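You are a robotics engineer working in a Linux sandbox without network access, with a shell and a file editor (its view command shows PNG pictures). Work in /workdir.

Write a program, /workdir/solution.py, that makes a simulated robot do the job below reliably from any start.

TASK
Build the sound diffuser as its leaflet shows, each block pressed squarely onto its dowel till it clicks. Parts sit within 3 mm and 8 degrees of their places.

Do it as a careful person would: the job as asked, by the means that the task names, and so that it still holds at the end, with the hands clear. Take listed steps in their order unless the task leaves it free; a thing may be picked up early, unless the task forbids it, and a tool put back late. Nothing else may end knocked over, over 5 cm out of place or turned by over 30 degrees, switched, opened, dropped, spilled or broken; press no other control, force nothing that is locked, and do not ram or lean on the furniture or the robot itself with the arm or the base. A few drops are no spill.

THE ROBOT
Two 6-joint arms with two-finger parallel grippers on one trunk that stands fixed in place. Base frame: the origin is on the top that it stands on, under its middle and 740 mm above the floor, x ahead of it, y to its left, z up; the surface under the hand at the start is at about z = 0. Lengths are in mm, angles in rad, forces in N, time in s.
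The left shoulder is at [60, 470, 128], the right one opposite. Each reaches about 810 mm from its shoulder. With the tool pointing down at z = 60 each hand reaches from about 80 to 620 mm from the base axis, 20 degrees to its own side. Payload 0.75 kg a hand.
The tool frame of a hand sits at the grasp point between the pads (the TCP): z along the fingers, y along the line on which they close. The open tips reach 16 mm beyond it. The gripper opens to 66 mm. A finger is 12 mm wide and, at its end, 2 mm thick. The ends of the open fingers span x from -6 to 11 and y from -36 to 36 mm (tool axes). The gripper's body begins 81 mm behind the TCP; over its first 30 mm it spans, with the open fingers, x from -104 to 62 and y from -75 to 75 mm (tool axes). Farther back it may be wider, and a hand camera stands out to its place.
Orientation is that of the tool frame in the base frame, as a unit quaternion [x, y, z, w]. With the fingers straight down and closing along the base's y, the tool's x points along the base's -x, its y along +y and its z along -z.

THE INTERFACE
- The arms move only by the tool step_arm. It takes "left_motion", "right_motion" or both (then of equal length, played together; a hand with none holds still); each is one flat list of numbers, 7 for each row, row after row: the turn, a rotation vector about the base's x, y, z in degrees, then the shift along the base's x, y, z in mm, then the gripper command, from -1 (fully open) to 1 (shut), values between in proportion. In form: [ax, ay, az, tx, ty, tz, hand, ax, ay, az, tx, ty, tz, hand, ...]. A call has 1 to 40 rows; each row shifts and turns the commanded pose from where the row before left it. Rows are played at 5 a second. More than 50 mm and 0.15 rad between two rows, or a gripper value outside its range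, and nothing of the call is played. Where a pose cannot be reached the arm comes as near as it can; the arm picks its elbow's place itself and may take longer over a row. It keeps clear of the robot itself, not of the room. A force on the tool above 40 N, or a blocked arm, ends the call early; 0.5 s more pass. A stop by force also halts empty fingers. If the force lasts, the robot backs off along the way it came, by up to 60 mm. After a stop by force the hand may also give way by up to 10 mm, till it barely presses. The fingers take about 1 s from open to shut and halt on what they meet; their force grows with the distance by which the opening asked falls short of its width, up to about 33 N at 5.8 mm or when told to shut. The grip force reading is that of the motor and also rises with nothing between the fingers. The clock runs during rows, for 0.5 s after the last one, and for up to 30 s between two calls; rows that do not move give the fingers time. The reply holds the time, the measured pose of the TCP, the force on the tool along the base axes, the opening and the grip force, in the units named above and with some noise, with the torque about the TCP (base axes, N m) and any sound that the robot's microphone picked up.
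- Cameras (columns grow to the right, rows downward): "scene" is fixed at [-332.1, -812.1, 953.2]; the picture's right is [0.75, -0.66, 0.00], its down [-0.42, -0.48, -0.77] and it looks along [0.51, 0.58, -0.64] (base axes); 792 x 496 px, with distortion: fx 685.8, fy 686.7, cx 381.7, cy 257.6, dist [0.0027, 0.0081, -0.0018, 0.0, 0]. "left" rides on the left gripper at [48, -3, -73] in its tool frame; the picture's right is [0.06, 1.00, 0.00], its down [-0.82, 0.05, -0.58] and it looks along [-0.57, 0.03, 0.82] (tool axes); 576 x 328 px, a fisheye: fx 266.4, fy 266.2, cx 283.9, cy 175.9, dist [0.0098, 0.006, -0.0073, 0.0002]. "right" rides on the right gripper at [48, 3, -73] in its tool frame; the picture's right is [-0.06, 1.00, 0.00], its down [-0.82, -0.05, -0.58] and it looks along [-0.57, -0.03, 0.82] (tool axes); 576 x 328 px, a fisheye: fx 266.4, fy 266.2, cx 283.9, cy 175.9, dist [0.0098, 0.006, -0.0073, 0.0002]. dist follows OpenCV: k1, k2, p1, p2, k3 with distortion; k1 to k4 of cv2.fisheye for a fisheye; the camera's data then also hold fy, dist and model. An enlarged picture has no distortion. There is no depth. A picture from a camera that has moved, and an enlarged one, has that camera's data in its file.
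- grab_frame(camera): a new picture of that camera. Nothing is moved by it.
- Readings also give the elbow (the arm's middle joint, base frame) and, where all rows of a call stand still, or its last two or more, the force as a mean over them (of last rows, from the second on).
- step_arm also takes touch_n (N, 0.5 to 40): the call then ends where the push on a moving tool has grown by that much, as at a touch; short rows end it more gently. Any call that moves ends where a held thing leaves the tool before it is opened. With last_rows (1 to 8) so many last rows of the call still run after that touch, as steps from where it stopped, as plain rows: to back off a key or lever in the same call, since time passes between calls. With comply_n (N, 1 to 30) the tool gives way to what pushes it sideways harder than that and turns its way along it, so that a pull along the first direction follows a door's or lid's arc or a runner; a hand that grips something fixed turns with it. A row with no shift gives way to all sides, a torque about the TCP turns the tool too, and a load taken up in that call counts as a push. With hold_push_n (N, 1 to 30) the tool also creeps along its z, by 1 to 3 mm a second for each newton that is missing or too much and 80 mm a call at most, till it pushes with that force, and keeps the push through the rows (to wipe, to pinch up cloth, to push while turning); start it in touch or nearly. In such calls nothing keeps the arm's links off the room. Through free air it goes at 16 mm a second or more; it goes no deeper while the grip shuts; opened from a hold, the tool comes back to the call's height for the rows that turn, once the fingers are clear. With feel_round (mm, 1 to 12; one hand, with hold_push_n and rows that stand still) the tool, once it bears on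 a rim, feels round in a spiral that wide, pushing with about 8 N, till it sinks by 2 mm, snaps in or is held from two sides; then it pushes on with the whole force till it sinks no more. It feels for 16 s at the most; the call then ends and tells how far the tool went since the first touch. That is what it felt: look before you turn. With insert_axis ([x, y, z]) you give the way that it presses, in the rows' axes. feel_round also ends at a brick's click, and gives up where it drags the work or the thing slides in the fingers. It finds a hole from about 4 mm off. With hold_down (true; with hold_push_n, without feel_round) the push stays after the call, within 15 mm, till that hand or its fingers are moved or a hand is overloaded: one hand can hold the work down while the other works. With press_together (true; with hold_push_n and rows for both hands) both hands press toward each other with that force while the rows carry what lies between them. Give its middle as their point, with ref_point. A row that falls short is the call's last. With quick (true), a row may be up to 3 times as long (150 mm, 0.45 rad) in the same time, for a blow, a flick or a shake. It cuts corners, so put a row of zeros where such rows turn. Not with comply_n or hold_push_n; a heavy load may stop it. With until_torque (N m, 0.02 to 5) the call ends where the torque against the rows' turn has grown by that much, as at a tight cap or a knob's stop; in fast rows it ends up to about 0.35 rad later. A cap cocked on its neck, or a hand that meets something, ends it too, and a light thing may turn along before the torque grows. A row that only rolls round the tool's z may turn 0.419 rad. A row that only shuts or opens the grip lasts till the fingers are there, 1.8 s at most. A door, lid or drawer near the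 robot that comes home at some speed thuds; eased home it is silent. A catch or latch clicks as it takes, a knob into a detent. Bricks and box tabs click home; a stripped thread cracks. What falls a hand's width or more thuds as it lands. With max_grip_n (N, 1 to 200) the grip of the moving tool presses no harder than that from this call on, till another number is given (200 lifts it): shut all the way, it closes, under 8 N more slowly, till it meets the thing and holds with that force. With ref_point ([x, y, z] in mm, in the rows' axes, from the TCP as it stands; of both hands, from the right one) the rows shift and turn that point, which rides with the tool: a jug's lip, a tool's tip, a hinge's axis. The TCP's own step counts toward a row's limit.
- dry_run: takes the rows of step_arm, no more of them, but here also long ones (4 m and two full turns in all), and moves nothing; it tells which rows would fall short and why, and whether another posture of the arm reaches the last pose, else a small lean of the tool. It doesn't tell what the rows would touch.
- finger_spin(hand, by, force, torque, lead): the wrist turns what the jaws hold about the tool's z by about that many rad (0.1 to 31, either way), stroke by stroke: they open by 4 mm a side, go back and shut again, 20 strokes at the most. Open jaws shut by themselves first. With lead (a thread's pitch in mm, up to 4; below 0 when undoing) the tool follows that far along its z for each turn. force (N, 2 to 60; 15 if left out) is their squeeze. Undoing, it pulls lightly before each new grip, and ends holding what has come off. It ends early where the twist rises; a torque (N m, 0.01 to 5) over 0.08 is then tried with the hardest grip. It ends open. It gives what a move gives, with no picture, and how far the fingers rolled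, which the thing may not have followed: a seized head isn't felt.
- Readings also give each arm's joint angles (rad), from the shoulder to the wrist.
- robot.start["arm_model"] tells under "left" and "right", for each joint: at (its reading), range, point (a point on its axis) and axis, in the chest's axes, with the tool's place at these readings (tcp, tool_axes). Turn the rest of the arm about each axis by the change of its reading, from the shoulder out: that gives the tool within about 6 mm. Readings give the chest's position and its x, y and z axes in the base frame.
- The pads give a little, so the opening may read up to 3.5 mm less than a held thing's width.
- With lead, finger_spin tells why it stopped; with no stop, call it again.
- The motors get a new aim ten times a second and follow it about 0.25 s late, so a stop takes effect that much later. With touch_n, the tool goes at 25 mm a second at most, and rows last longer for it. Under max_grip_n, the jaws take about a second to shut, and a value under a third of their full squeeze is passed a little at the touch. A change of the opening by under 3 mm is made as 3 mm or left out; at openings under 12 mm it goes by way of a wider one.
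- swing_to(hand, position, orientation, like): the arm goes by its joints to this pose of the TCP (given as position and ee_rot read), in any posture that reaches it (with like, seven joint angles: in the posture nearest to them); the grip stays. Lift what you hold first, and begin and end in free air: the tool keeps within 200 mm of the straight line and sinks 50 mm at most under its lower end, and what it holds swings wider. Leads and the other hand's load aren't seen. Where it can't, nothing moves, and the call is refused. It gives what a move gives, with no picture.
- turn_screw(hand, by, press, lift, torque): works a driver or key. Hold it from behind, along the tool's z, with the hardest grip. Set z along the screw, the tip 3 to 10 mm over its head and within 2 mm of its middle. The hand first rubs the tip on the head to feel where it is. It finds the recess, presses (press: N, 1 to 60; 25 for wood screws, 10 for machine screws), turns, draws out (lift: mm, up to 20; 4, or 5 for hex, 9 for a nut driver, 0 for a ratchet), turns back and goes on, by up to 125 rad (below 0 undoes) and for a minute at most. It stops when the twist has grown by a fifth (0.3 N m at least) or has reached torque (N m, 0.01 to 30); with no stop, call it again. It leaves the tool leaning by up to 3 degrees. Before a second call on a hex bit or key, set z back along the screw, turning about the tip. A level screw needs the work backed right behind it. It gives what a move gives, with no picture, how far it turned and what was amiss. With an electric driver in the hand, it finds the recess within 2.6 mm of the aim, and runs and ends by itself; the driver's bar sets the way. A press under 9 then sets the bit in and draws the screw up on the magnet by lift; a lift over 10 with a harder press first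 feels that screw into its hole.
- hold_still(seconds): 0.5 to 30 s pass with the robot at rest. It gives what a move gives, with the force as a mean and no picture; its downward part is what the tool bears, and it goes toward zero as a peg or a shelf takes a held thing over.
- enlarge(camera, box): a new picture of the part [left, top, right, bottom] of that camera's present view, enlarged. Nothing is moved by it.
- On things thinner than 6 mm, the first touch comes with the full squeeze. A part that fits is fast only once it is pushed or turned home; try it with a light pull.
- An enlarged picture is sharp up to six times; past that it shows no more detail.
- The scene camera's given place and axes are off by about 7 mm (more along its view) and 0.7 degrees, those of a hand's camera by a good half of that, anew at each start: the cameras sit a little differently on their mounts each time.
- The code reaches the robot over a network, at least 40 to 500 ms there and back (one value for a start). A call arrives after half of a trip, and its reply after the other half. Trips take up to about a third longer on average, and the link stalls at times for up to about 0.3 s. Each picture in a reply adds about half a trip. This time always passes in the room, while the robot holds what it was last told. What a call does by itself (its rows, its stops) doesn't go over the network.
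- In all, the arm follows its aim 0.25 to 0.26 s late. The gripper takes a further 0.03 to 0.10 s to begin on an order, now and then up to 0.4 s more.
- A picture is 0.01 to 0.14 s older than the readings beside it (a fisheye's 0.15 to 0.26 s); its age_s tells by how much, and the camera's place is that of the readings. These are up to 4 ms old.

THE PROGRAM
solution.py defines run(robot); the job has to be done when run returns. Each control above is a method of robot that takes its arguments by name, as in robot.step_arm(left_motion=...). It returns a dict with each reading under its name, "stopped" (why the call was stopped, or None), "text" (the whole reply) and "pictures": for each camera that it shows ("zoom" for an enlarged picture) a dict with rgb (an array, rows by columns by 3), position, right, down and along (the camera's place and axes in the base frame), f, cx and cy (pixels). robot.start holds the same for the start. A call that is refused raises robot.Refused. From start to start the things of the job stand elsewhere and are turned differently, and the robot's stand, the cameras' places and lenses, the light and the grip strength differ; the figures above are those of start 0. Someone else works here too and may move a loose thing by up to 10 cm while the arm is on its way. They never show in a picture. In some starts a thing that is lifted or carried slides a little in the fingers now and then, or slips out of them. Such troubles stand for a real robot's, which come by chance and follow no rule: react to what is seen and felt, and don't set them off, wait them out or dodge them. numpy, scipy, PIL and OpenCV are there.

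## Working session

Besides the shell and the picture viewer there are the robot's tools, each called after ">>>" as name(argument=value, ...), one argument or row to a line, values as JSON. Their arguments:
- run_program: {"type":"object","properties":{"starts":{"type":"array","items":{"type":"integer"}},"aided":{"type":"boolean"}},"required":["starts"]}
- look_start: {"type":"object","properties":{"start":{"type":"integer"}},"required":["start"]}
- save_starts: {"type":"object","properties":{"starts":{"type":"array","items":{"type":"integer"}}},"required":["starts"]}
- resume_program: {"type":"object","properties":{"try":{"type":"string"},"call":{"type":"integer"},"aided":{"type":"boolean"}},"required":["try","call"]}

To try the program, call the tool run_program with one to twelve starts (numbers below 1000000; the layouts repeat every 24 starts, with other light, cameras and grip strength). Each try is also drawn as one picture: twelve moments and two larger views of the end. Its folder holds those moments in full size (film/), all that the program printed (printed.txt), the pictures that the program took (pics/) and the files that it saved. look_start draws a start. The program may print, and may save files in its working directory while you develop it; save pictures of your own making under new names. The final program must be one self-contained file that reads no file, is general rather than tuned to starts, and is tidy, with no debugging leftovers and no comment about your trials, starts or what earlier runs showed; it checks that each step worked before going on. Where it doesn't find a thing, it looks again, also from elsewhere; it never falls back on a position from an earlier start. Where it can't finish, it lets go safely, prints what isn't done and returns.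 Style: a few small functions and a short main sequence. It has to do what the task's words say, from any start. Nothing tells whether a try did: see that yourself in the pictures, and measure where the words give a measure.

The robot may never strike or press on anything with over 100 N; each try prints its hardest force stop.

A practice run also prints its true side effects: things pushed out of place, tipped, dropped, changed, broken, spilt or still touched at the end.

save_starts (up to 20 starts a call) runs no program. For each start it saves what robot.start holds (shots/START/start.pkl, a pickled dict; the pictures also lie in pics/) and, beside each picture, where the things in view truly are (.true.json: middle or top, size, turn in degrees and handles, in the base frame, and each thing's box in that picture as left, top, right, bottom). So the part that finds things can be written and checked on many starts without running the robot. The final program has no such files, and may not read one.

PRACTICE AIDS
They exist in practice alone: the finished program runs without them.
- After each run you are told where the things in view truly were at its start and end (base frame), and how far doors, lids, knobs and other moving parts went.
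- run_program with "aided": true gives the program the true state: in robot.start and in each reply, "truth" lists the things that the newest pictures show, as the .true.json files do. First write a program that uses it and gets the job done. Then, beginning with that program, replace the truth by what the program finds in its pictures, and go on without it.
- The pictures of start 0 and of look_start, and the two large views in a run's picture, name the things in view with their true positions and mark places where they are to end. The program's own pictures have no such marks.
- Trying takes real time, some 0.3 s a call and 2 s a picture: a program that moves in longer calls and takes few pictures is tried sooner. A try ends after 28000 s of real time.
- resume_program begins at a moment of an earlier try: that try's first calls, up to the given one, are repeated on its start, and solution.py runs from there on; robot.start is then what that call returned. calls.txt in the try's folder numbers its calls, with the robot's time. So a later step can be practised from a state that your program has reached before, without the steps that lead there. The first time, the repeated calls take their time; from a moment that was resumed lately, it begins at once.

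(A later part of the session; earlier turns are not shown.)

```bash
cd /workdir && cat src/d_panel.py src/e_blocks.py src/f_world.py
```

```text
# ---------------------------------------------------------------- the panel

BOARD = box((-135, -103, -30), (135, 87, -DOWEL_HEIGHT))
LABEL = np.array([[x, y, -DOWEL_HEIGHT] for x in range(-36, 37, 6) for y in (-95, -85)], float)
CIRCLE = np.array([[np.cos(a), np.sin(a), 0] for a in np.arange(32) * np.pi / 16])


def plane(low, high, height, step):
    """Level points in rows (y) and columns (x)."""
    x, y = np.meshgrid(np.arange(low[0], high[0], step), np.arange(low[1], high[1], step))
    return np.stack([x, y, np.full(x.shape, height)], -1).astype(float)


def bright_spots(view, around, reach):
    """The places of small light things on brown ground, taken to lie as high as the dowel tips."""
    points = plane(around - reach, around + reach, MAT + 31, 1.0)
    image = view.colours(points)
    ground = cv2.GaussianBlur(cv2.morphologyEx(image, cv2.MORPH_OPEN, np.ones((15, 15))), (0, 0), 4)
    spots = cv2.GaussianBlur(np.clip(image - ground, 0, 0.5)[..., 1], (0, 0), 2)
    found = points[(spots == maximum_filter(spots, 15)) & (spots > 0.12) & (ground[..., 0] - ground[..., 1] > 0.08)]
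    return found[view.sees(found)]


def fit_points(view, pose, points, pixels, scale):
    def residuals(step):
        return (view.pixels(apply(nudge(pose, step), points)) - pixels).ravel()
    fit = least_squares(residuals, np.zeros(6), x_scale=[0.01] * 3 + [1] * 3, loss="soft_l1", f_scale=scale)
    return nudge(pose, fit.x), norm(fit.fun.reshape(-1, 2), axis=1)


def dowel_pixels(view, panel):
    """The pixel of each dowel's tip, sought near where it should be, and whether it is clearly there."""
    near = plane((-2.4, -2.4), (2.5, 2.5), 0.0, 0.15).reshape(-1, 3)
    pixels, clear = [], []
    for dowel in DOWELS:
        inner, outer = (view.colours(apply(panel, dowel + near[:, None] + CIRCLE * r - 1.5 * Z))[..., 1] for r in (3.4, 4.6))
        contrast = np.clip(inner - outer, -0.1, 0.5).mean(1)
        weight = np.clip(contrast - contrast.max() + 0.02, 0, None)
        pixels.append(view.pixels(apply(panel, dowel + weight @ near / weight.sum())))
        clear.append(contrast.max() > 0.12)
    return np.array(pixels), np.array(clear) & view.sees(apply(panel, DOWELS))


def find_dowels(view, around, reach):
    """The bare panel's pose (but for a half turn), its dowels' pixels, and which of them show."""
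    spots = bright_spots(view, np.array(around[:2]), reach)
    guesses = [frame(rot(Z * np.arctan2(b[1] - a[1], b[0] - a[0]) + Z * turn), a) @ shift(-dowel)
               for a, b in itertools.combinations(spots, 2) if abs(norm(a - b) - PITCH) < 8
               for turn in (0, np.pi / 2) for dowel in DOWELS[6:9]]

    def nearest(pose):
        distance = norm(apply(pose, DOWELS)[:, None] - spots, axis=2)
        return distance.argmin(1), distance.min(1)

    for panel in sorted(guesses, key=lambda pose: np.minimum(nearest(pose)[1], 15).sum())[:6]:
        index, distance = nearest(panel)
        matched = distance < 15
        if matched.sum() < 13:
            continue
        panel, _ = fit_points(view, panel, DOWELS[matched], view.pixels(spots[index[matched]]), 1.0)
        for _ in range(2):
            pixels, clear = dowel_pixels(view, panel)
            if clear.sum() >= 13:
                panel, off = fit_points(view, panel, DOWELS[clear], pixels[clear], 0.3)
                clear[clear] = off < 1.0
        if clear.sum() >= 13 and panel[2, 2] > 0.97:
            return panel, pixels, clear
    return None


def label_lead(view, panel):
    """How much more the strip for the FRONT label stands out than the same strip at the back."""
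    def contrast(turn):
        points = apply(panel @ frame(rot(Z * turn)), np.r_[LABEL, LABEL + 85 * X, LABEL - 85 * X, LABEL + 20 * Y])
        green = np.where(view.sees(points), view.colours(points)[:, 1], np.nan)
        strip, wood = np.split(green, [len(LABEL)])
        if min(np.isfinite(strip).sum(), np.isfinite(wood).sum()) < 8:
            return 0.0
        return np.nanmedian(strip) - np.nanmedian(wood)
    return contrast(0) - contrast(np.pi)


def calibrate(arms, panel, sightings):
    """Fits the arms' errors and the panel's pose to the dowels' pixels in all views so far."""
    spread = np.r_[0.02, 0.01, 0.01, 0.05, 0.03, 0.035, 0.007, 0.007, 1e-4, 5, 3, 1, [0.004] * 3, [4.0] * 3]
    level = frame(rot(Z * np.arctan2(panel[1, 0], panel[0, 0])), (*panel[:2, 3], MAT + 31))
    scale = np.r_[0.01, 0.01, 0.3, 50, 50, 1.5, spread, spread]

    def residuals(x):
        values, result = x * scale, [x]
        points = apply(nudge(level, values[:6]), DOWELS)
        for arm, error in zip(arms, values[6:].reshape(2, -1)):
            mine = [s for s in sightings if s[0].arm is arm]
            if mine:
                arm.error = error
                tools = arm.forward(np.array([s[0].motors for s in mine]) + error[:6])
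                for tool, (view, pixels, clear) in zip(tools, mine):
                    off = (view.pixels(points, tool @ nudge(view.mount, error[12:])) - pixels)[clear] / view.f
                    result += [off.mean(0) / 0.001, (off - off.mean(0)).ravel() / 0.0008]
        return np.concatenate(result)

    start = np.r_[np.zeros(6), arms[0].error, arms[1].error] / scale
    fit = least_squares(residuals, start, method="lm")
    values = fit.x * scale
    for arm, error in zip(arms, values[6:].reshape(2, -1)):
        arm.error = error
    return nudge(level, values[:6]), float(np.sqrt(np.mean(fit.fun ** 2)))


# ---------------------------------------------------------------- blocks

# In logarithms of the pixel values: (red - green, green - blue), their widths, and the range of lightness.
TINTS = {"white": ((0.08, 0.12), (0.22, 0.25), (0, 9)), "yellow": ((0.3, 1.05), (0.3, 0.55), (-9, 9)),
         "teal": ((-0.68, 0.05), (0.38, 0.25), (-9, 9)), "red": ((0.95, 0.05), (0.42, 0.22), (-9, 9)),
         "black": ((0.08, 0.05), (0.22, 0.2), (-9, -0.13)), "wood": ((0.38, 0.3), (0.25, 0.22), (-9, 9))}


@dataclass(eq=False)
class Block:
    colour: str
    pose: np.ndarray            # at its middle, with z along its length and away from its hole
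    sure: bool = False          # whether a picture has shown which end has the hole
    urgent: bool = False        # whether the growing diffuser is going to hem it in

    @property
    def length(self):
        return LENGTH[self.colour]

    @property
    def shape(self):
        return frame(np.diag([SIDE, SIDE, self.length]) / 2)

    @property
    def solid(self):
        return self.pose @ self.shape

    @property
    def place(self):
        return self.pose[:3, 3]

    @property
    def standing(self):
        return abs(self.pose[2, 2]) > 0.7

    def end(self, sign):
        """The frame of the face at the hole's end (-1) or at the other (1)."""
        return self.pose @ shift(Z * sign * self.length / 2)


def span(reach, step):
    return np.arange(-reach, reach + step / 2, step)


def fit_resting(block, views, others, reach=4.0, tilt=0):
    """Moves the block onto its edges in the pictures; with `tilt`, it may lean by so many degrees."""
    def sight(pose):
        return [(view, *outline(view, pose @ block.shape, others)) for view in views]

    if tilt:
        search = steps_over(x=span(reach, 2), y=span(reach, 2), z=span(6, 2), rx=span(tilt, 4) * DEG,
                            ry=span(tilt, 4) * DEG, rz=span(4, 4) * DEG)
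        block.pose, _ = fit_edges(sight, block.pose, np.eye(3), search, [0.2, 0.2, 0.2, 20, 20, 20], reach + 14)
    search = steps_over(x=span(reach, 1), y=span(reach, 1), z=span(2, 2) * (len(views) > 1), rz=span(6, 2) * DEG)
    spread = [0.1, 0.1, 0.2, 20, 20, 5] if tilt else [0.004, 0.004, 0.2, 20, 20, 0.6]
    block.pose, quality = fit_edges(sight, block.pose, np.eye(3), search, spread, reach + 4)
    return quality


def fit_held(arm, view):
    """Measures how the block sits in the fingers, and tells how well that fits the picture."""
    def fit(step):
        pose, quality = fit_edges(lambda pose: [(view, *outline(view, pose @ arm.held.shape, step=1.5))],
                                  view.tool @ nudge(np.eye(4), step) @ flat, view.tool[:3, :3], search, spread, 12)
        return inv(view.tool) @ pose, quality

    view.hand = view.hand[2 * len(FINGER):]         # the camera looks between the fingers
    side = arm.grasp[:3, np.abs(arm.grasp[1, :3]).argmax()]
    flat = frame(rot(np.cross(side * np.sign(side[1]), Y))) @ arm.grasp
    flat[1, 3] = 0
    search = steps_over(x=span(6, 1), y=span(2.25, 0.75), z=span(8, 1), ry=span(8, 1) * DEG)
    spread = [0.06, 0.1, 0.01, 9, 2, 9]
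    fits = [fit(np.zeros(6))]
    for steps in steps_over(rx=span(24, 6) * DEG), steps_over(x=span(9, 9), z=span(11, 11), ry=span(39, 13) * DEG):
        if max(quality for _, quality in fits) < 0.7:
            fits += [fit(step) for step in steps]
    arm.grasp, quality = max(fits, key=lambda f: f[1] - norm(between(flat, f[0]) * np.repeat([0.2, 0.004], 3)))
    return quality


def likeness(image, colour):
    """For each pixel, how well it goes with a colour, from 0 to 1."""
    red, green, blue = np.moveaxis(image, -1, 0)
    (a, b), (width_a, width_b), (low, high) = TINTS[colour]
    tint = np.exp(-0.5 * (((red - green - a) / width_a) ** 2 + ((green - blue - b) / width_b) ** 2) ** 2)
    light = (red + green + blue) / 3
    return tint * np.clip(np.minimum(light - low, high - light) / 0.3 + 0.5, 0, 1)


def level_maps(views, points, colours):
    """What the views agree on in a level plane: the run of edges, and each colour's likeness."""
    total, count = 0, 0.5
    for view in views:
        free, image = view.sample(view.free, view.pixels(points)), view.colours(points)
        vivid = cv2.transform(image, 1.6 * np.eye(3) - 0.2)
        gx, gy = (cv2.Sobel(vivid, -1, *order, scale=0.25) for order in ((1, 0), (0, 1)))
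        xx, yy, xy = (cv2.transform(a * b, np.full((1, 3), 1 / 3)) for a, b in ((gx, gx), (gy, gy), (gx, gy)))
        size = xx + yy + 0.12 * np.sqrt(xx + yy) + 1e-6
        layers = [(xx - yy) / size, 2 * xy / size, *(likeness(image, colour) for colour in colours)]
        total, count = total + np.array(layers) * free, count + free
    return total / count


def rectangles(points, maps, size, count):
    """The best (score, place, yaw) of a rectangle with edges round it and its colour within."""
    step = points[0, 1, 0] - points[0, 0, 0]
    reach = step * (int(np.hypot(*size) / 2 / step) + 2)
    around = plane((-reach, -reach), (reach + 1, reach + 1), 0, step)
    best, best_yaw = np.zeros(points.shape[:2]), np.zeros(points.shape[:2])
    for yaw in np.arange(0, np.pi / (1 + (size[0] == size[1])) - 0.01, min(9 / max(size), 0.14)):
        u, v = np.moveaxis(np.abs(around @ rot(Z * yaw))[..., :2] - np.array(size) / 2, -1, 0)
        sides = np.exp(-(u / step) ** 2 / 2) * (v < -3) - np.exp(-(v / step) ** 2 / 2) * (u < -3)
        within = (u < -3) & (v < -3)
        edges = cv2.filter2D(np.float32(np.cos(2 * yaw)) * maps[0] + np.float32(np.sin(2 * yaw)) * maps[1], -1,
                             sides / np.abs(sides).sum())
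        score = edges * cv2.filter2D(maps[2], -1, within / within.sum()) ** 2
        best_yaw[score > best] = yaw
        best = np.maximum(best, score)
    peaks = np.argwhere((best == maximum_filter(best, 7)) & (best > 0.02))
    return sorted(((best[i, j], points[i, j], best_yaw[i, j]) for i, j in peaks), key=lambda p: -p[0])[:count]


def colour_share(block, views, others):
    points = apply(block.solid, np.concatenate([CORNERS * 0.8, CORNERS * 0.4, np.eye(3) * 0.8, np.eye(3) * -0.8]))
    values = np.concatenate([likeness(view.colours(points), block.colour)[view.sees(points, others)] for view in views])
    return values.sum() / (len(values) + 2)


def block_guesses(views, colours, grounds):
    """Blocks that may stand or lie on grounds of the given heights, with a score for each."""
    guesses = []
    for ground, height in itertools.product(grounds, {SIDE, *(LENGTH[colour] for colour in colours)}):
        points = plane((0, -680), (600, 680), ground + height - 1, 2.0)
        these = [colour for colour in colours if height in (SIDE, LENGTH[colour])]
        maps = level_maps(views, points, these)
        for i, colour in enumerate(these):
            size = (LENGTH[colour] if height == SIDE else SIDE, SIDE)
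            for score, place, yaw in rectangles(points, maps[[0, 1, 2 + i]], size, 8):
                turn = rot(Z * yaw) @ rot(Y * np.pi / 2 * (height == SIDE))
                guesses.append((score, Block(colour, frame(turn, (*place[:2], ground + height / 2)))))
    return sorted(guesses, key=lambda guess: -guess[0])


def find_blocks(views, fixed, wanted, grounds, least):
    """The loose blocks that the pictures show; `wanted` lists their colours, `fixed` holds other boxes."""
    def rate(block, **options):
        others = [*fixed, *(b.solid for b in found if b is not block)]
        return fit_resting(block, views, others, **options) * colour_share(block, views, others) ** 2

    def collides(block, boxes):
        return len(boxes) and gaps(block.solid[None], np.array(boxes)).min() < -8

    found = []
    guesses = [b for score, b in block_guesses(views, sorted(set(wanted)), grounds) if score > least and not collides(b, fixed)]
    while guesses:
        rivals = [b for b in guesses if b.colour == guesses[0].colour and collides(b, [guesses[0].solid])][:3]
        merit, block = max(((rate(b) * (1 + 0.1 * b.standing), b) for b in rivals), key=lambda pair: pair[0])
        guesses = [b for b in guesses if b not in rivals]
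        if merit > 0.1:
            found.append(block)
            full = sum(b.colour == block.colour for b in found) == wanted.count(block.colour)
            guesses = [b for b in guesses if not collides(b, [block.solid]) and not (full and b.colour == block.colour)]
    for block in found:
        level, pose = rate(block), block.pose
        if rate(block, tilt=16) < 1.15 * level:
            block.pose = pose
    return found


def hole_score(view, face):
    """How much more a hole's disc stands out in the middle of the face than the face's own shading."""
    near = plane((-2, -2), (2.1, 2.1), 0.0, 0.5).reshape(-1, 1, 3)
    inner, middle, outer = (gaussian_filter1d(
        np.mean([view.colours(apply(face, near + CIRCLE * r)).mean(-1) for r in (radius - 0.7, radius, radius + 0.7)], 0),
        1.0, mode="wrap") for radius in (3.0, 6.6, 10.2))
    return (np.abs(inner - middle) - np.abs(middle - outer)).mean(1).max()

# ---------------------------------------------------------------- moving about

TABLE, TRUNK = box((-300, -1100, -100), (900, 1100, 0)), box((-90, -52, 0), (42, 52, 400))
MAT_SIZE = np.array([300, 840, MAT])
SHELF = 85.0                        # the height of the underside of the leaflets' shelf
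SWEET = rot(Y * -8 * DEG) @ Z       # the direction, in tool axes, in which the camera sees past the fingers


def furniture(edge):
    """The shelf, its leg and the leaflets on it, given the frame of the shelf's lower front edge."""
    leaflets = shift((6, 0, 17)) @ frame(rot(Y * 20 * DEG)) @ box((0, -1200, 0), (200, 1200, 420))
    return [edge @ box((0, -1200, 0), (300, 1200, 17)), edge @ box((46, -1200, -SHELF), (300, 1200, 0)), edge @ leaflets]


def seat(dowel):
    """A block's pose in the panel's frame when it is home on its dowel."""
    return shift(DOWELS[dowel] + Z * (LENGTH[COLOURS[dowel]] / 2 - DOWEL_HEIGHT))


class Scene:
    """What is known of the things on the table."""

    def __init__(self, robot):
        self.arms = [Arm(robot, "right"), Arm(robot, "left")]
        self.shelf = shift((475, 0, SHELF))
        self.mat = self.panel = self.blocks = None
        self.done = []              # the dowels whose blocks have been pressed home
        self.silent = []            # those of them at which no click was heard
        self.setbacks = 0           # how often the present block has given trouble
        self.failures = []          # the arms and tool poses with which it did
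        self.stale = True           # whether the table has to be looked over before the next move

    @contextmanager
    def attempt(self, arm, tool):
        """Keeps the pose in mind as a bad one unless the steps within work."""
        self.failures.append((arm, tool))
        yield
        self.failures.pop()

    @property
    def mat_frame(self):
        return frame(self.shelf[:3, :3], self.mat[:3, 3] * (1, 1, 0))

    def clutter(self):
        """The room beyond the ends of the mat, where cloths and the like lie about."""
        return [] if self.mat is None else [self.mat_frame @ box((-220, s * 440, 0), (170, s * 800, 65)) for s in (-1, 1)]

    def built(self):
        """The boxes of the panel and of the blocks on it, in the panel's frame."""
        return np.array([BOARD, *(Block(COLOURS[dowel], seat(dowel)).solid for dowel in self.done)])

    def fixtures(self):
        feet = [shift(arm.point[0] * (1, 1, 0)) @ box((-105, -105, 0), (105, 105, 170)) for arm in self.arms]
        return [TRUNK, *feet, *furniture(self.shelf)]

    def obstacles(self, but=()):
        if self.blocks is None:
            return np.array([*self.fixtures(), shift(135 * Z) @ TABLE])
        dowels = [shift(place) @ box((-4, -4, -DOWEL_HEIGHT), (4, 4, 0)) for place in np.delete(DOWELS, self.done, 0)]
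        return np.array([*self.fixtures(), *self.panel @ self.built(), *self.panel @ np.reshape(dowels, (-1, 4, 4)),
                         *(block.solid for block in self.blocks if block not in but)])

    def surroundings(self, but=()):
        return np.array([TABLE, *([] if self.mat is None else [self.mat]), *self.obstacles(but)])


def body(arm, q):
    """The boxes of the hand, of what it holds and of the forearm, for rows of joint angles."""
    links = arm.foot @ arm.links(q)
    parts = gripper(arm.opening)
    if arm.held is not None:
        parts = np.r_[parts, [arm.grasp @ arm.held.shape]]
    along = arm.point[4] - arm.point[2]
    axes = np.c_[along / 2, 36 * arm.axis[2], 30 * np.cross(along / norm(along), arm.axis[2])]
    forearm = links[:, 2] @ frame(axes, arm.point[2] + along / 2)
    return np.concatenate([(links[:, 5] @ arm.tool)[:, None] @ parts, forearm[:, None]], 1)


def clearance(boxes, obstacles, enough=20.0):
    """For each row of boxes, its least distance from the obstacles."""
    flat = boxes.reshape(-1, 4, 4)
    middle, half = flat[:, :3, 3], np.abs(flat[:, :3, :3]).sum(-1)
    result = np.full(len(flat), float(enough))
    for obstacle in obstacles:
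        apart = (np.abs(middle - obstacle[:3, 3]) - half - np.abs(obstacle[:3, :3]).sum(-1)).max(1)
        near = np.flatnonzero((apart < result) & (result > -2))
        local = inv(obstacle) @ flat[near]
        rough = (np.abs(local[:, :3, 3]) - np.abs(local[:, :3, :3]).sum(-1) - 1) * norm(obstacle[:3, :3], axis=0)
        near = near[rough.max(1) < result[near]]
        if len(near):
            result[near] = np.minimum(result[near], gaps(flat[near], obstacle[None])[:, 0])
    return result.reshape(boxes.shape[:-2]).min(-1)


def route(scene, arm, goal, margin=22.0):
    """A list of postures that leads through free air to the joint angles `goal`."""
    obstacles, ends = scene.surroundings(), np.array([arm.q, goal])
    obstacles = [*obstacles, *(zone for zone in scene.clutter() if clearance(body(arm, ends), [zone]).min() > 5)]
    places, tight = arm.forward(ends)[:, :3, 3], clearance(body(arm, ends), obstacles, margin) - 3

    def free(a, b):
        q = np.linspace(a, b, 30)
        need = (tight + 0.2 * np.maximum(norm(arm.forward(q)[:, None, :3, 3] - places, axis=2) - 40, 0)).min(1)
        return np.all(clearance(body(arm, q), obstacles, margin) >= np.minimum(need, margin))

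    lifts = np.array([(x, y, 1) for x, y in ((0, 0), (-0.7, 0), (0.6, 0), (-0.3, 0.6 * arm.sign), (-1.2, arm.sign))])
    raised = [shift(by * lift) @ pose for pose in arm.forward(ends) for lift in lifts for by in (40, 90, 150)]
    q, spare = arm.solve(np.array([*raised, *(frame(upright(0), (300, y * arm.sign, 300)) for y in (150, 400))]))
    nodes = np.r_[ends, q[spare > -0.05]]
    length, checked = norm((nodes[:, None] - nodes) * (3, 3, 2, 1, 1, 0.5), axis=2) + 0.1, set()
    while True:
        distance, toward = dijkstra(length, indices=1, return_predecessors=True)
        if not np.isfinite(distance[0]):
            if margin > 10:
                return route(scene, arm, goal, margin / 1.6)
            raise Trouble("no free way for the %s arm" % arm.side)
        way = [0]
        while way[-1] != 1:
            way.append(toward[way[-1]])
        legs = set(zip(way, way[1:])) - checked
        if not legs:
            return nodes[way]
        for i, j in legs:
            checked.add((i, j))
            if not free(nodes[i], nodes[j]):
                length[i, j] = length[j, i] = 0


def rest_posture(arm):
    return arm.solve(frame(upright(-0.4 * arm.sign), (270, 440 * arm.sign, 300)))[0]


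def travel(scene, arm, goal):
    """Takes the arm to the joint angles `goal`, after putting the other arm out of its way."""
    other = scene.arms[arm is scene.arms[0]]
    for mover, to in ((other, rest_posture(other)), (arm, goal)):
        if mover is arm or np.abs(mover.q - to).max() > 0.1:
            way, pace = route(scene, mover, to), 42.0 if mover.held is None else 30.0
            mover.follow(np.concatenate([mover.swing_path(a, b, pace) for a, b in zip(way, way[1:])]))


def vantages(scene, arm, eyes, target, yaws):
    """The free postures that put the camera at one of the eyes, facing the target, and which eye."""
    poses = []
    for eye, yaw in itertools.product(eyes, yaws):
        level, way = upright(yaw), (target - eye) / norm(target - eye)
        axis = np.cross(level @ SWEET, way) + 1e-9
        turn = rot(axis / norm(axis) * np.arctan2(norm(axis), way @ level @ SWEET)) @ level
        poses.append(frame(turn, eye - turn @ arm.mount[:3, 3]))
    q, spare = arm.solve(np.array(poses))
    good = spare > 0
    if good.any():
        good[good] = clearance(body(arm, q[good]), [*scene.surroundings(), *scene.clutter()], 25) >= 25
    return q[good], np.repeat(np.arange(len(eyes)), len(yaws))[good]


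def look_from(scene, arm, eye, target, points=None):
    """A picture of the target from the eye, or from as near to it as the arm can come."""
    eyes = np.linspace(eye, (200, 400 * arm.sign, 380), 11)
    q, _ = vantages(scene, arm, eyes, np.array(target, float), (0, -0.4, 0.4, -0.8, 0.8, -1.4, 1.4))
    if not len(q):
        raise Trouble("no place to look from")
    travel(scene, arm, q[0])
    return look(arm, points)
```

```bash
cd /workdir && cat src/g_survey.py src/h_plan.py
```

```text
# ---------------------------------------------------------------- getting to know the table

def spread_out(q, count, first):
    """Some of the postures, as unlike as can be, in an order that keeps the ways short."""
    weighted, chosen = q * (2, 2, 1, 1.5, 2, 0.5), []
    distance = norm(weighted - weighted.mean(0), axis=1)
    for _ in range(min(count, len(q))):
        chosen.append(distance.argmax())
        new = norm(weighted - weighted[chosen[-1]], axis=1)
        distance = np.minimum(distance, new) if len(chosen) > 1 else new
    tour = [first]
    while chosen:
        chosen.sort(key=lambda i: np.abs(q[i] - tour[-1]).max())
        tour.append(q[chosen.pop(0)])
    return tour[1:]


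def sight_dowels(scene, view, sightings):
    """Adds the view's dowels, if it shows them, to the calibration."""
    known = scene.panel is not None
    found = find_dowels(view, scene.panel[:3, 3] if known else (380, 0), 220 if known else 340)
    if found:
        panel, pixels, clear = found
        if known and panel[:3, 0] @ scene.panel[:3, 0] < 0:
            panel, pixels, clear = panel @ frame(rot(Z * np.pi)), pixels[::-1], clear[::-1]
        sightings.append((view, pixels, clear))
        scene.panel, misfit = calibrate(scene.arms, scene.panel if known else panel, sightings)
        if misfit > 2 and len(sightings) > 3:
            del sightings[np.argmin([calibrate(scene.arms, scene.panel, sightings[:i] + sightings[i + 1:])[1]
                                     for i in range(len(sightings))])]
            scene.panel, _ = calibrate(scene.arms, scene.panel, sightings)
    return bool(found)


def learn_arm(scene, arm, sightings):
    """Looks at the bare panel from many sides, to learn how the arm's readings err."""
    for y in (-40, 90, -150):
        if scene.panel is None:
            target = (380, -y * arm.sign, MAT)
            sight_dowels(scene, look_from(scene, arm, (320, (60 - y) * arm.sign, 370), target), sightings)
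    if scene.panel is None:
        raise Trouble("the panel is nowhere to be seen")
    middle = scene.panel[:3, 3]
    eyes = [middle + distance * rot(Z * around * DEG) @ rot(Y * lean * DEG) @ Z
            for distance in (250, 330) for lean in (12, 28, 42) for around in range(0, 360, 30)]
    q, _ = vantages(scene, arm, eyes, middle, np.arange(-3, 3, 0.5))
    far, _ = vantages(scene, arm, np.array([(200, 430, 380), (400, 380, 380)]) * (1, arm.sign, 1), middle, (0, 0.7, -0.7))
    for posture in [*spread_out(q, 8, arm.q), *spread_out(far, 2, arm.q)]:
        travel(scene, arm, posture)
        sight_dowels(scene, look(arm, apply(scene.panel, DOWELS * (1.3, 2.1, 1)), 20), sightings)
    if sum(view.arm is arm for view, _, _ in sightings) < 4:
        raise Trouble("the %s camera does not show the dowels" % arm.side)
    for view, _, _ in sightings:
        view.update()
    if sum(label_lead(view, scene.panel) for view, _, _ in sightings) < 0:
        scene.panel = scene.panel @ frame(rot(Z * np.pi))
        sightings[:] = [(view, pixels[::-1], clear[::-1]) for view, pixels, clear in sightings]


def learn_arms(scene):
    sightings = []
    for arm in scene.arms:
        learn_arm(scene, arm, sightings)


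# Places for the left hand's camera, and what it faces from each.
STATIONS = [((260, 110), (250, 90)), ((220, 120), (385, 150)), ((380, 160), (425, 220)), ((410, 330), (430, 330)),
            ((340, 480), (415, 380)), ((290, 360), (260, 380)), ((200, 430), (380, 380)), ((150, 260), (370, 260))]
MORE_STATIONS = [((130, 170), (140, 90)), ((250, 200), (130, 200)), ((330, 40), (400, 20)), ((300, 520), (300, 560)),
                 ((400, 470), (440, 540))]


def overview(scene, stations):
    """Pictures of the table by both hands' cameras."""
    return [look_from(scene, arm, np.array((*eye, 380)) * (1, arm.sign, 1), np.array((*target, 30)) * (1, arm.sign, 1))
            for arm in scene.arms for eye, target in stations]


def find_shelf(views):
    """The frame of the shelf's lower front edge: a long line on which all views agree at its height."""
    def strength(yaw):
        points = apply(frame(rot(Z * yaw)), plane((440, -450), (620, 450), 0.0, 2.0))
        return sum(level_maps(views, points + Z * z, [])[0].mean(0) * w for z, w in ((SHELF, 1), (SHELF + 16, 0.5)))

    yaws = span(3, 0.5) * DEG
    scores = np.array([strength(yaw) for yaw in yaws])
    i, j = np.unravel_index(scores.argmax(), scores.shape)
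    return frame(rot(Z * yaws[i])) @ shift((440 + 2 * j, 0, SHELF))


def find_mat(scene, views):
    """The box of the grey mat, which lies square to the shelf on the green table."""
    edge = scene.shelf @ shift(-SHELF * Z)
    grid = plane((-440, -700), (20, 700), MAT, 4.0)
    points, total, count = apply(edge, grid), 0, 0.1
    for view in views:
        red, green, blue = np.moveaxis(view.colours(points), -1, 0)
        seen = view.sees(points.reshape(-1, 3), scene.obstacles()).reshape(green.shape)
        total, count = total + seen * np.clip(green - (red + blue) / 2 - 0.05, -0.07, 0.07), count + seen
    outside = (np.abs(plane((-180, -448), (181, 449), 0, 4.0)) - MAT_SIZE / 2)[..., :2].max(-1)
    score = cv2.filter2D(total / count, -1, np.sign(outside) * (np.abs(outside) < 24), borderType=cv2.BORDER_CONSTANT)
    middle = grid.reshape(-1, 3)[score.argmax()] - MAT / 2 * Z
    return edge @ box(middle - MAT_SIZE / 2, middle + MAT_SIZE / 2)


def find_panel(scene, views):
    """Finds the panel again, wherever it has got to, with the blocks that are on it."""
    points = plane((60, -500), (600, 500), scene.panel[2, 3] - DOWEL_HEIGHT, 4.0)
    poses = [scene.panel]
    for _, place, yaw in rectangles(points, level_maps(views, points, ["wood"]), (270, 190), 2):
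        turn = rot(Z * yaw) @ rot(Z * np.pi * (rot(Z * yaw)[:, 0] @ scene.panel[:3, 0] < 0))
        poses.append(frame(turn, place + Z * DOWEL_HEIGHT) @ shift(-BOARD[:3, 3] * (1, 1, 0)))
    scene.panel, quality = max((fit_panel(scene, views, pose, 7) for pose in poses), key=lambda fit: fit[1])
    if quality < 0.25:
        raise Trouble("the panel is not to be seen")


def survey(scene):
    """Looks over the whole table for the loose blocks; if some are not on the mat, also around and above it."""
    views = overview(scene, STATIONS)
    if scene.mat is None:
        scene.shelf = find_shelf(views)
    else:
        find_panel(scene, views)
    fixed = [*scene.panel @ scene.built(), *scene.fixtures()]
    wanted = [colour for dowel, colour in enumerate(COLOURS) if dowel not in scene.done]
    scene.blocks = find_blocks(views, fixed, wanted, [MAT], 0.17)
    if scene.mat is None:
        scene.mat = find_mat(scene, views)
    for block in scene.blocks:
        wanted.remove(block.colour)
    if wanted:
        tips = scene.panel[2, 3]
        grounds = [0, MAT, 18, tips - DOWEL_HEIGHT, tips, *(tips - DOWEL_HEIGHT + length for length in LENGTH.values())]
        scene.blocks += find_blocks(views + overview(scene, MORE_STATIONS), fixed + [b.solid for b in scene.blocks],
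                                    wanted, grounds, 0.07)


# ---------------------------------------------------------------- close looks

def fit_panel(scene, views, pose, reach):
    """The panel's pose and how well it fits, from its edges, its free dowels and the blocks on it."""
    def sight(pose):
        boxes, found = pose @ scene.built(), []
        for view in views:
            others = [*boxes, *furniture(scene.shelf), *(block.solid for block in scene.blocks)]
            others += [view.tool @ view.arm.grasp @ view.arm.held.shape] if view.arm.held else []
            found += [(view, *outline(view, shape, others)) for shape in boxes]
            tips = apply(pose, np.delete(DOWELS, scene.done, 0) - 1.5 * Z)
            outward, rims = np.tile(CIRCLE[::2], (len(tips), 1)), (tips[:, None] + 4 * CIRCLE[::2]).reshape(-1, 3)
            far = view.sees(rims, others) & (np.sum((rims - view.eye) * outward, 1) > -25)
            found.append((view, rims[far], np.cross(Z, outward[far])))
        return found

    search = steps_over(x=span(reach, 1), y=span(reach, 1), rz=span(reach / 2, 0.5) * DEG)
    return fit_edges(sight, pose, np.eye(3), search, [1e-4, 1e-4, 0.01, 2, 2, 0.01], 2 * reach + 2)


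def refit(scene, block, view, reach):
    """The block as a close picture shows it, or None if it does not. Its colour may be washed out or in shade."""
    seen, rest = Block(block.colour, block.pose), scene.obstacles(but=[block])
    quality = fit_resting(seen, [view], rest, reach)
    return seen if quality * max(colour_share(seen, [view], rest), quality) > 0.22 else None


def confirm(scene, block, view):
    """Refits a block, and those next to it, to a close picture."""
    for other in scene.blocks:
        seen = norm(other.place - block.place) < 140 and refit(scene, other, view, 7 if other is block else 4)
        if seen:
            other.pose = seen.pose
        elif other is block:
            raise Trouble("the %s block is no longer where it was" % block.colour)


def end_vantages(scene, block, sign):
    """Postures from which the camera sees one end of the block: worth, arm, joint angles, that end."""
    face = block.end(sign)
    ways = np.array([rot(Z * around * DEG) @ rot(Y * lean * DEG) @ Z
                     for lean in (10, 25, 35, 45, 55) for around in range(0, 360, 20)])
    facing, ring, obstacles = sign * ways @ face[:3, 2], apply(face, CIRCLE[::4] * 13), scene.obstacles(but=[block])
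    for distance in (190, 280):
        eyes = face[:3, 3] + distance * ways
        good = [f > 0.3 and not hidden(eye, ring, obstacles).any() for eye, f in zip(eyes, facing)]
        for arm in scene.arms if any(good) else ():
            q, index = vantages(scene, arm, eyes[good], face[:3, 3], np.arange(-3, 3, 0.5))
            worth = facing[good][index] - distance / 2000 - 0.05 * norm(q - arm.q, axis=1)
            if len(q):
                yield worth.max(), arm, q[worth.argmax()], sign


def find_hole(scene, block):
    """Looks at the block's ends till it is plain which has the hole, and turns its frame to suit."""
    choices, evidence = [*end_vantages(scene, block, 1), *end_vantages(scene, block, -1)], 0.0
    while choices and abs(evidence) < 1:
        _, arm, q, sign = choices.pop(np.argmax([choice[0] for choice in choices]))
        travel(scene, arm, q)
        view = look(arm, apply(block.solid, CORNERS), 8)
        seen = refit(scene, block, view, 6)
        if seen:
            evidence -= sign * (hole_score(view, seen.end(sign)) - 0.11) / 0.07
            choices = [choice for choice in choices if choice[3] != sign]
    block.sure = abs(evidence) >= 1
    if evidence < 0 or (not evidence and block.pose[2, 2] < -0.7):
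        block.pose = block.pose @ frame(rot(X * np.pi))

# ---------------------------------------------------------------- planning

QUARTERS = frame(rot(Z * np.arange(4)[:, None] * np.pi / 2))
# Where there is no room to take a block squarely, the fingers right it as they shut. These are the degrees by
# which the hand may lean, with the mm by which it then keeps aside and back, and those by which it may be twisted.
LEANS = [(0, 0, 0), (0, 0, 8), *((s * lean, -s * aside, back) for s in (-1, 1) for lean, aside, back in (
    (12, 0, 0), (12, 2, 10), (18, 3, 14), (23, 1, 6), (25, 3.5, 14), (34, 2, 10)))]
TWISTS = [0, -12, 12, -24, 24, -34, 34]
BUILDING_ROOM = box((-118, -72, -DOWEL_HEIGHT), (118, 72, 200))


def holds(block):
    """Tool poses in the block's frame in which the fingers can hold it, and a cost for each."""
    half, poses, costs = block.length / 2, [], []
    for pitch in range(-165, 181, 15):
        depths = {16: 0.0, 36: 0.1, 2 * half - 16: 0.1} if half > 15 else {15: 0.0}
        if abs(pitch) <= 45:
            depths.update({10: 0.05, 5: 0.3, 2: 0.7})
        for depth, cost in depths.items():
            poses.append(frame(upright(0, pitch * DEG), Z * (half - depth)) @ shift(-5 * Z))
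            costs.append(cost)
    poses = np.array(poses)
    fits = clearance(poses[:, None] @ np.array(HAND), [block.shape]) > 12
    return poses[fits], np.array(costs)[fits]


def rate(scene, arms, tools, obstacles, lift=45.0, opening=52.0):
    """For each arm, the cost of having its open hand at each of the poses, and of lifting it from there."""
    cost = np.full((len(arms), *tools.shape[:-2]), np.inf)
    down = tools[..., 2, 2] < -0.2
    tools = tools[down]
    spare = np.array([np.minimum(arm.solve(tools)[1], arm.solve(shift(lift * Z) @ tools)[1]) for arm in arms])
    room, value = np.zeros(len(tools)), np.maximum(0.6 - 4 * spare, 0) ** 2
    for part in np.array_split(np.flatnonzero(spare.max(0) > 0), len(tools) // 2000 + 1):
        if len(part):
            boxes = tools[part, None] @ gripper(opening)
            room[part] = clearance(boxes, obstacles, 12)
            value[:, part] += 2 * (clearance(boxes[:, -len(HAND):], scene.clutter(), 1) < 0)
    for failed, tool in scene.failures:
        alike = (norm(tools[:, :3, 3] - tool[:3, 3], axis=1) < 45) & (np.sum(tools[:, :3, :3] * tool[:3, :3], (1, 2)) > 2.8)
        value += 1.5 * np.outer([arm is failed for arm in arms], alike)
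    value += 0.4 * np.arccos(-np.maximum(tools[:, 2, 2], -1)) ** 2 + ((12 - room) / 10) ** 2
    cost[:, down] = np.where((spare > 0) & (room > 1), value, np.inf)
    return cost


def headroom(scene, dowel):
    """How far above its seat a block is clear of the dowels and of the blocks around it."""
    near = [LENGTH[COLOURS[other]] for other in scene.done if norm(DOWELS[other] - DOWELS[dowel]) < 1.5 * PITCH]
    return max([DOWEL_HEIGHT, *near]) + 12


def rate_seat(scene, arms, tools, dowel, obstacles):
    """As rate; the camera has to see the block's side, and an upright hand presses best."""
    tilt = np.arcsin(tools[..., 2, 0]) / DEG
    return rate(scene, arms, tools, obstacles, headroom(scene, dowel)) + np.where((tilt < 12) & (tilt > -52), (tilt / 32) ** 2, np.inf)


def stopovers(scene, block):
    """Poses in which the block could be set down, standing or lying, at the roomiest level places."""
    grid = plane((-330, -385), (130, 390), 0.0, 22.0).reshape(-1, 3)
    inside = (MAT_SIZE / 2 - np.abs(grid))[:, :2].min(1)
    spots = apply(scene.mat_frame, grid + MAT * Z * (inside > 0)[:, None])
    room = clearance(shift(spots)[:, None] @ box((-1, -1, 5), (1, 1, 110)), scene.obstacles(but=[block]), 130)
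    worth = np.where((spots[:, 0] > 150) & (np.abs(inside) > 40) & (room > 50), room + np.minimum(np.abs(inside), 70), 0)
    poses = []
    for _ in range(24):
        best = worth.argmax()
        if worth[best] > 0:
            standing = shift(spots[best] + Z * block.length / 2)
            poses += [standing @ frame(rot(Z * yaw * DEG)) for yaw in (0, 30, 60)]
            if min(abs(inside[best]), room[best] - 5) > block.length / 2 + 10:
                poses += [frame(rot(Z * yaw * DEG) @ rot(Y * np.pi / 2), spots[best] + Z * SIDE / 2) for yaw in range(0, 360, 30)]
        worth[norm(spots - spots[best], axis=1) < (40 if abs(spots[best, 1]) < 100 else 90)] = 0
    return np.reshape(poses, (-1, 4, 4))


class Plan:
    """What it costs to get a block to its dowel (with None: just to get it out of the way)."""

    def __init__(self, scene, block, dowel):
        self.scene, self.block, self.dowel = scene, block, dowel
        self.obstacles = scene.surroundings(but=[block])
        self.holds, self.extra = holds(block)
        self.places = stopovers(scene, block)
        turned = QUARTERS[:, None] @ self.holds
        stops = rate(scene, scene.arms, self.places[:, None, None] @ turned, self.obstacles).min(2)
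        if dowel is None:
            self.resting = 9.0 * (norm(self.places[:, :3, 3] - block.place, axis=1) < 100)
            self.holding = (stops + self.resting[:, None]).min(1, initial=np.inf)
        else:
            self.holding = direct = rate_seat(scene, scene.arms, self.goal @ turned, dowel, self.obstacles).min(1)
            for _ in range(4):
                self.resting = 1 + (stops + (self.holding + self.extra)[:, None]).min((0, 2))
                self.holding = np.minimum(direct, (stops + self.resting[:, None]).min(1, initial=np.inf))

    @property
    def goal(self):
        return self.scene.panel @ seat(self.dowel)

    def pick(self):
        """The best way to take the block, or None."""
        block, best, onward = self.block, None, (self.holding + self.extra)[:, None]
        for twist, (lean, aside, back) in itertools.product(TWISTS, LEANS):
            penalty = (lean / 12) ** 2 + back / 12 + (twist / 10) ** 2
            if best and best.cost <= penalty + onward.min():
                continue
            tools = block.pose @ QUARTERS[:, None] @ self.holds @ frame(rot(X * lean * DEG)) @ shift((0, aside, -back))
            tools[..., :3, :3] = rot(Z * twist * DEG) @ tools[..., :3, :3]
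            cost = rate(self.scene, self.scene.arms, tools, self.obstacles, opening=52 + abs(twist) / 3) + onward + penalty
            for a, k, g in ranked(cost, 30):
                if best and best.cost <= cost[a, k, g]:
                    break
                pivot = shift(tools[k, g, :3, 3])
                swung = pivot @ frame(rot(Z * twist * DEG), 5 * Z) @ inv(pivot) @ block.solid
                move = (not twist or gaps(swung[None], self.obstacles).min() > -2) and approach(
                    self.scene.arms[a], tools[k, g], block.solid, self.obstacles)
                if move:
                    best, move.cost = move, cost[a, k, g]
        return best

    def choices(self, arm):
        """Tool poses in which the held block is home or at a stopover, the best first, and whether it is home."""
        tools = self.places[:, None] @ QUARTERS @ inv(arm.grasp)
        cost = rate(self.scene, [arm], tools, self.obstacles)[0] + np.minimum(self.resting, 50)[:, None]
        if self.dowel is not None and self.block.sure and not arm.askew:
            seats = (self.goal @ QUARTERS @ inv(arm.grasp))[None]
            tools, cost = np.r_[tools, seats], np.r_[cost, rate_seat(self.scene, [arm], seats, self.dowel, self.obstacles)[0]]
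        return [(tools[i, k], i == len(self.places)) for i, k in ranked(cost)]

    def makeshifts(self, arm):
        """For a block that has slid in the fingers: tool poses in which it rests on an edge, the flattest first."""
        turns = frame([upright(yaw * DEG, pitch * DEG) for yaw in range(0, 360, 45) for pitch in range(-40, 41, 20)])
        boxes = turns[:, None] @ np.r_[gripper(66), [arm.grasp @ self.block.shape]]
        depth = np.abs(boxes[..., 2, :3]).sum(-1) - boxes[..., 2, 3]
        drop = np.maximum(depth[:, :-1].max(1) + 5 - depth[:, -1], 0)
        spots = self.places[self.places[:, 2, 2] > 0.9][::3, :3, 3] - Z * self.block.length / 2
        tools = shift(spots[:, None] + (depth[:, -1] + drop)[:, None] * Z) @ turns
        tilt = np.arccos(np.minimum(np.abs((turns @ arm.grasp)[:, 2, :3]).max(1), 1))
        cost = rate(self.scene, [arm], tools, self.obstacles)[0] + 6 * tilt + drop / 4
        return [(tools[i, k], False) for i, k in ranked(cost)]

    def put(self, arm):
        """The best way to put the held block down; one with no hover goes to the seat."""
        for options in self.choices, self.makeshifts:
            for tool, home in options(arm):
                move = Move(arm, tool, None, 56) if home else approach(arm, tool, tool @ arm.grasp @ self.block.shape, self.obstacles)
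                if move:
                    return move
        raise Trouble("no place for the %s block" % self.block.colour)


def ranked(cost, most=100):
    order = np.argsort(cost, axis=None)[:most]
    return zip(*np.unravel_index(order[np.isfinite(cost.ravel()[order])], cost.shape))


@dataclass
class Move:
    arm: Arm
    tool: np.ndarray            # where the hand takes the block or lets it go
    hover: np.ndarray           # from there to where it is clear
    opening: float
    cost: float = 0.0


def approach(arm, tool, solid, obstacles):
    """How wide the hand opens at a pose, and the way by which it and the block come and go."""
    openings = np.arange(50, 67, 2.0)
    hands = np.array([gripper(opening) for opening in openings])
    room = clearance(tool @ hands, obstacles)
    for way, length in itertools.product((Z, Z - 0.5 * X, -tool[:3, 2], Z - 1.2 * X), (60, 45)):
        way = way - tool[:3, 1] * (way @ tool[:3, 1])
        hover = length * way / norm(way)
        steps = shift(np.linspace(0, 1, 8)[:, None] * hover)
        margin = np.minimum(room, clearance((steps @ tool)[:, None, None] @ hands, [solid]).min(0))
        best = (margin + openings / 100).argmax()
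        hand = clearance((steps @ tool)[:, None] @ hands[best], obstacles)
        load = clearance((steps @ solid)[:, None], obstacles)
        if (min(margin[best], hand.min()) > 1 and hand.min() > min(hand[0] - 1.5, 4) and load.min() > min(load[0], 0) - 1
                and load[-1] > 0 and arm.solve(steps @ tool)[1].min() > 0):
            return Move(arm, tool, hover, openings[best])


def choose(scene, blocks, dowel):
    """The plan and the pick for whichever of the blocks is easiest, or None."""
    plans = [Plan(scene, block, dowel) for block in blocks]
    options = [(plan, move) for plan in plans for move in [plan.pick()] if move]
    return min(options, key=lambda option: option[1].cost, default=None)


def pick_alone(scene, block, done):
    """The best way to take the block if no other were loose and the given dowels had their blocks."""
    scene = copy.copy(scene)
    scene.blocks, scene.done = [], done
    return Plan(scene, block, None).pick()


def in_the_way(scene, blocks):
    """The other loose blocks that keep the hand from these."""
    moves = [move for block in blocks for move in [pick_alone(scene, block, scene.done)] if move]
    hands = np.array([shift(part * move.hover) @ move.tool @ gripper(move.opening) for move in moves for part in (0, 0.5, 1)])
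    return [other for other in scene.blocks if moves and other not in blocks and clearance(hands, [other.solid]).min() < 8]


def is_urgent(scene, block):
    """Whether the block will be much harder to take when its turn comes than it is now."""
    if gaps(block.solid[None], scene.panel @ BUILDING_ROOM[None]).min() > 120:
        return False
    now = pick_alone(scene, block, scene.done)
    later = pick_alone(scene, block, [dowel for dowel, colour in enumerate(COLOURS) if LENGTH[colour] <= block.length])
    return bool(now) and (not later or later.cost > now.cost + 4)
```

```bash
cd /workdir && cat dev.py && cat ed.py && cat r16.py && ls runs && cat resume.txt
```

```text
"""Dev only: records replies for offline replay."""
import pickle,numpy as np,cv2,time,resource
def pack(r):
    r=dict(r); r['pictures']={k:{**p,'rgb':cv2.imencode('.png',p['rgb'])[1].tobytes()} for k,p in r.get('pictures',{}).items()}; return r
def unpack(r):
    r=dict(r); r['pictures']={k:{**p,'rgb':cv2.imdecode(np.frombuffer(p['rgb'],'u1'),1)} for k,p in r['pictures'].items()}; return r
class Rec:
    def __init__(s,robot):
        s.robot=robot; s.start=robot.start; s.Refused=robot.Refused; s.f=open('log.pkl','wb'); s.n=0; s.put(('start',{},pack(robot.start)))
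    def put(s,x): pickle.dump(x,s.f); s.f.flush()
    def __getattr__(s,name):
        def call(**k):
            r=getattr(s.robot,name)(**k); s.n+=1; s.put((name,k,pack(r))); s.last=r; return r
        return call
def read(run):
    out=[]; f=open(f'/workdir/runs/{run}/log.pkl','rb')
    while True:
        try: out.append(pickle.load(f))
        except Exception: return out
class End(BaseException): pass
class Replay:
    Refused=type('Refused',(Exception,),{})
    def __init__(s,run,stop=None): s.L=read(run); s.start=unpack(s.L[0][2]); s.n=0; s.stop=stop or len(s.L)-1
    def __getattr__(s,name):
        def call(**k):
            if s.n>=s.stop: raise End('end')
            s.n+=1; n,kk,r=s.L[s.n]
            if n!=name: raise End(f'diverged at {s.n}: {name} vs {n}')
            s.last=unpack(r); return s.last
        return call
def views(run):
    """All hand views of a log, with the arms."""
    import sol
    R=Replay(run); sc=sol.Scene(R); V=[]; arms={a.side:a for a in sc.arms}
    for i,(n,k,r) in enumerate(R.L[1:],1):
        if n=='enlarge' and k['camera']=='scene': pass
        elif n=='enlarge': v=sol.View(unpack(r)['pictures']['zoom'],arms.get(k['camera'])); v.call=i; V.append(v)
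        elif 'left_position' in r:
            for h,a in arms.items():
                if h+'_motion' in k or n!='step_arm': a.read(r)
    return sc,V
def calibrated(run):
    sc,V=views(run); sc.panel,err=pickle.load(open(f'/workdir/runs/{run}/cal.pkl','rb'))
    for a,e in zip(sc.arms,err): a.error=e
    for v in V:
        if v.arm: v.update()
    return sc,V
SURVEYS=['013_start%d'%s for s in (3,4,10,15,17,18,21,23)]+['008_start1']
def true_blocks(s):
    import geo,sol
    out=[]
    for t in geo.truth(s%24):
        if 'block' in t['name']:
            R=sol.rot(sol.Z*t['yaw']*sol.DEG)
            if t['tilt']>45: R=R@sol.rot(sol.Y*np.pi/2)
            out.append(sol.Block(t['name'].split()[0],sol.frame(R,t['centre']),True))
    return out
def survey(run):
    sc,V=calibrated(run); n=5 if run[:3]=='008' else 6
    return sc,[[v for v in V if v.arm is a][-n:] for a in sc.arms],V
def dump(sc,name):
    pickle.dump(dict(panel=sc.panel,err=[a.error for a in sc.arms],shelf=sc.shelf,mat=sc.mat,done=list(sc.done),blocks=None if sc.blocks is None else [(b.colour,b.pose,b.sure,b.urgent) for b in sc.blocks],
        arms=[(a.lag,a.grip,a.strain) for a in sc.arms],setbacks=sc.setbacks,stale=sc.stale,held=[(a.held.colour,a.held.pose,a.held.sure,a.grasp) if a.held else None for a in sc.arms]),open(name,'wb'))
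def restore(sc,name):
    import sol
    d=pickle.load(open(name,'rb')); sc.panel,sc.shelf,sc.mat,sc.done=d['panel'],d['shelf'],d['mat'],d['done']
    sc.blocks=None if d['blocks'] is None else [sol.Block(*b) for b in d['blocks']]; sc.stale=d.get('stale',False)
    for a,h in zip(sc.arms,d.get('held',[])):
        if h: a.held,a.grasp=sol.Block(*h[:3]),h[3]
    for a,e,(l,g,st) in zip(sc.arms,d['err'],d['arms']): a.error,a.lag,a.grip,a.strain=e,l,g,st
    return sc
def trace(robot,sc):
    """Logs the main steps of sol to out.txt."""
    import sol,functools; from sol import DEG,norm,between,apply,inv
    np.set_printoptions(suppress=True,linewidth=250,precision=1); f=open('out.txt','w'); t0=time.time()
    def say(*a): print('%d'%robot.n,*a,file=f,flush=True)
    def wrap(name,pre=None,post=None):
        fn=getattr(sol,name)
        def g(*a,**k):
            s=pre(*a,**k) if pre else None
            r=fn(*a,**k)
            if post: post(s,r,*a,**k)
            return r
        setattr(sol,name,g)
    tl=lambda T:'tilt %d/%d'%(round(np.arcsin(T[2,0])/DEG),round(np.arcsin(T[2,1])/DEG))
    st=lambda s:np.r_[s[:3]/DEG,s[3:]]
    def tr(sc,d): dump(sc,'s%d.pkl'%robot.n); say('--- dowel',d,sol.COLOURS[d],'sim %d real %d cpu %d'%(max(a.reply['time'] for a in sc.arms),time.time()-t0,time.process_time()))
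    wrap('transfer',tr)
    wrap('take',lambda sc,b,m:say('take',m.arm.side,b.colour,'S' if b.standing else 'L',b.place,tl(m.tool),'open',m.opening,'cost %.1f'%m.cost,'grasp',(inv(m.tool)@b.pose)[:3,3]))
    wrap('set_down',lambda sc,m:say('set_down',(m.tool@m.arm.grasp)[:3,3],tl(m.tool)))
    wrap('seat_block',lambda sc,m,d:say('seat',m.tool[:3,3],tl(m.tool)))
    wrap('confirm',lambda sc,b,v:b.pose,lambda p,r,sc,b,v:say(' confirm',st(between(p,b.pose))[2:]))
    wrap('fit_held',lambda a,v:a.grasp,lambda p,r,a,v:say(' held q%.2f'%r,st(between(p,a.grasp))[[1,3,4,5]],'gap',a.opening))
    wrap('fit_panel',None,lambda p,r,sc,V,pose,reach:say(' panel q%.2f'%r[1],st(between(pose,r[0]))[2:5]))
    wrap('hole_score',None,lambda p,r,v,F:say(' hole %.2f'%r))
    wrap('advance',lambda *a,**k:robot.n,lambda n,r,arm,goal,way,point,*a,**k:r and say(' stall %.1f'%r,'from call',n,'off',apply(arm.pose,point)-apply(goal,point)))
    wrap('lower_onto_dowel',lambda *a:robot.n,lambda n,r,sc,arm,d,turn:say(' lowered',r,'in',robot.n-n,st(between(sc.panel@sol.seat(d)@turn,arm.pose@arm.grasp))))
    wrap('press_home',lambda a,p,F:(robot.n,a.pose[2,3]),lambda s,r,a,p,F:say(' press',F[0],'calls',robot.n-s[0],'clicked',a.clicked,'dz %.1f'%(a.pose[2,3]-s[1])))
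    wrap('survey',None,lambda s,r,sc:say('survey',len(sc.blocks),'of',15-len(sc.done),'rss',resource.getrusage(0).ru_maxrss//1024))
    wrap('is_urgent',None,lambda s,r,sc,b:r and say('URGENT',b.colour,b.place))
    wrap('find_blocks',None,lambda s,r,V,f,w,g,l:len(g)>1 and say('THOROUGH',w,[(b.colour,b.place,b.pose[2,:3]) for b in r]))
    wrap('press_again',lambda sc,b,d:say('PRESS AGAIN'))
    wrap('empty_hands',lambda sc:(dump(sc,'e%d.pkl'%robot.n),say('empty_hands'))[0])
    return say
def begin(robot):
    """A recorded robot and a scene; resumed from resume.txt if robot.start is not a true start."""
    import sol
    if robot.start['time']<.5:
        R=Rec(robot); return R,sol.Scene(R)
    run,f=open('/workdir/resume.txt').read().split(); n=int(f.lstrip('se')); L=read(run); now=robot.start
    R=Rec.__new__(Rec); R.robot=robot; R.Refused=robot.Refused; R.f=open('log.pkl','wb'); R.n=n; R.start=unpack(L[0][2])
    for i,(a,k,r) in enumerate(L[:n+1]): R.put((a,k,r if i==0 else {**r,'pictures':{}}))
    sc=restore(sol.Scene(R),f'/workdir/runs/{run}/{f}.pkl'); last=[r for a,k,r in L[:n+1] if 'left_position' in r][-1]
    for a in sc.arms: a.read(last); a.clicked=False
    return R,sc
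def sub(path,*pairs):
    s=open('/workdir/src/'+path).read()
    for a,b in pairs:
        assert s.count(a)==1,(path,s.count(a),a)
        s=s.replace(a,b)
    open('/workdir/src/'+path,'w').write(s)
def cut(path,start,end,new):
    s=open('/workdir/src/'+path).read(); a=s.index(start); b=s.index(end,a+1) if end else len(s)
    open('/workdir/src/'+path,'w').write(s[:a]+new+s[b:])
import pickle,numpy as np
np.set_printoptions(suppress=True,linewidth=250,precision=2)
rows=sum((pickle.load(open(f'/tmp/r15_{i}.pkl','rb')) for i in (0,1)),[]); A=np.array([r[2] for r in rows]); print(A.shape)
for k in range(A.shape[1]): print(k,'q',np.percentile(A[:,k,0],[0,2,10,50]),'xy',np.nanpercentile(A[:,k,1],[50,90,98,100]),'z',np.nanpercentile(A[:,k,2],[0,5,50,95,100]),'tilt',np.percentile(np.hypot(A[:,k,3],A[:,k,4])*57.3,[50,90,100]),'dz',np.percentile(A[:,k,8],[0,5,50,95,100]))
for i in np.argsort(A[:,2,0])[:6]: print(rows[i][:2],A[i,:,0],A[i,:,1])
for i in np.argsort(-np.nan_to_num(A[:,2,1]))[:6]: print(rows[i][:2],A[i,:,0],A[i,:,1])
003_start0
004_start0
005_start12
005_start7
006_start0
007_start0
007_start25
008_start1
008_start4
009_start7
010_start7
011_start7
012_start12
013_start10
013_start12
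013_start15
013_start17
013_start18
013_start21
013_start23
013_start3
013_start4
013_start9
014_start11
014_start12
014_start13
014_start14
014_start16
014_start19
014_start2
014_start20
014_start5
014_start6
014_start8
014_start9
015_start14
015_start16
016_start16
017_start26
017_start27
017_start28
017_start29
017_start30
017_start31
017_start32
017_start33
017_start34
017_start45
018_start26
019_start24
019_start35
019_start36
019_start37
019_start39
019_start43
019_start44
019_start46
019_start49
019_start54
015_start16 224
```

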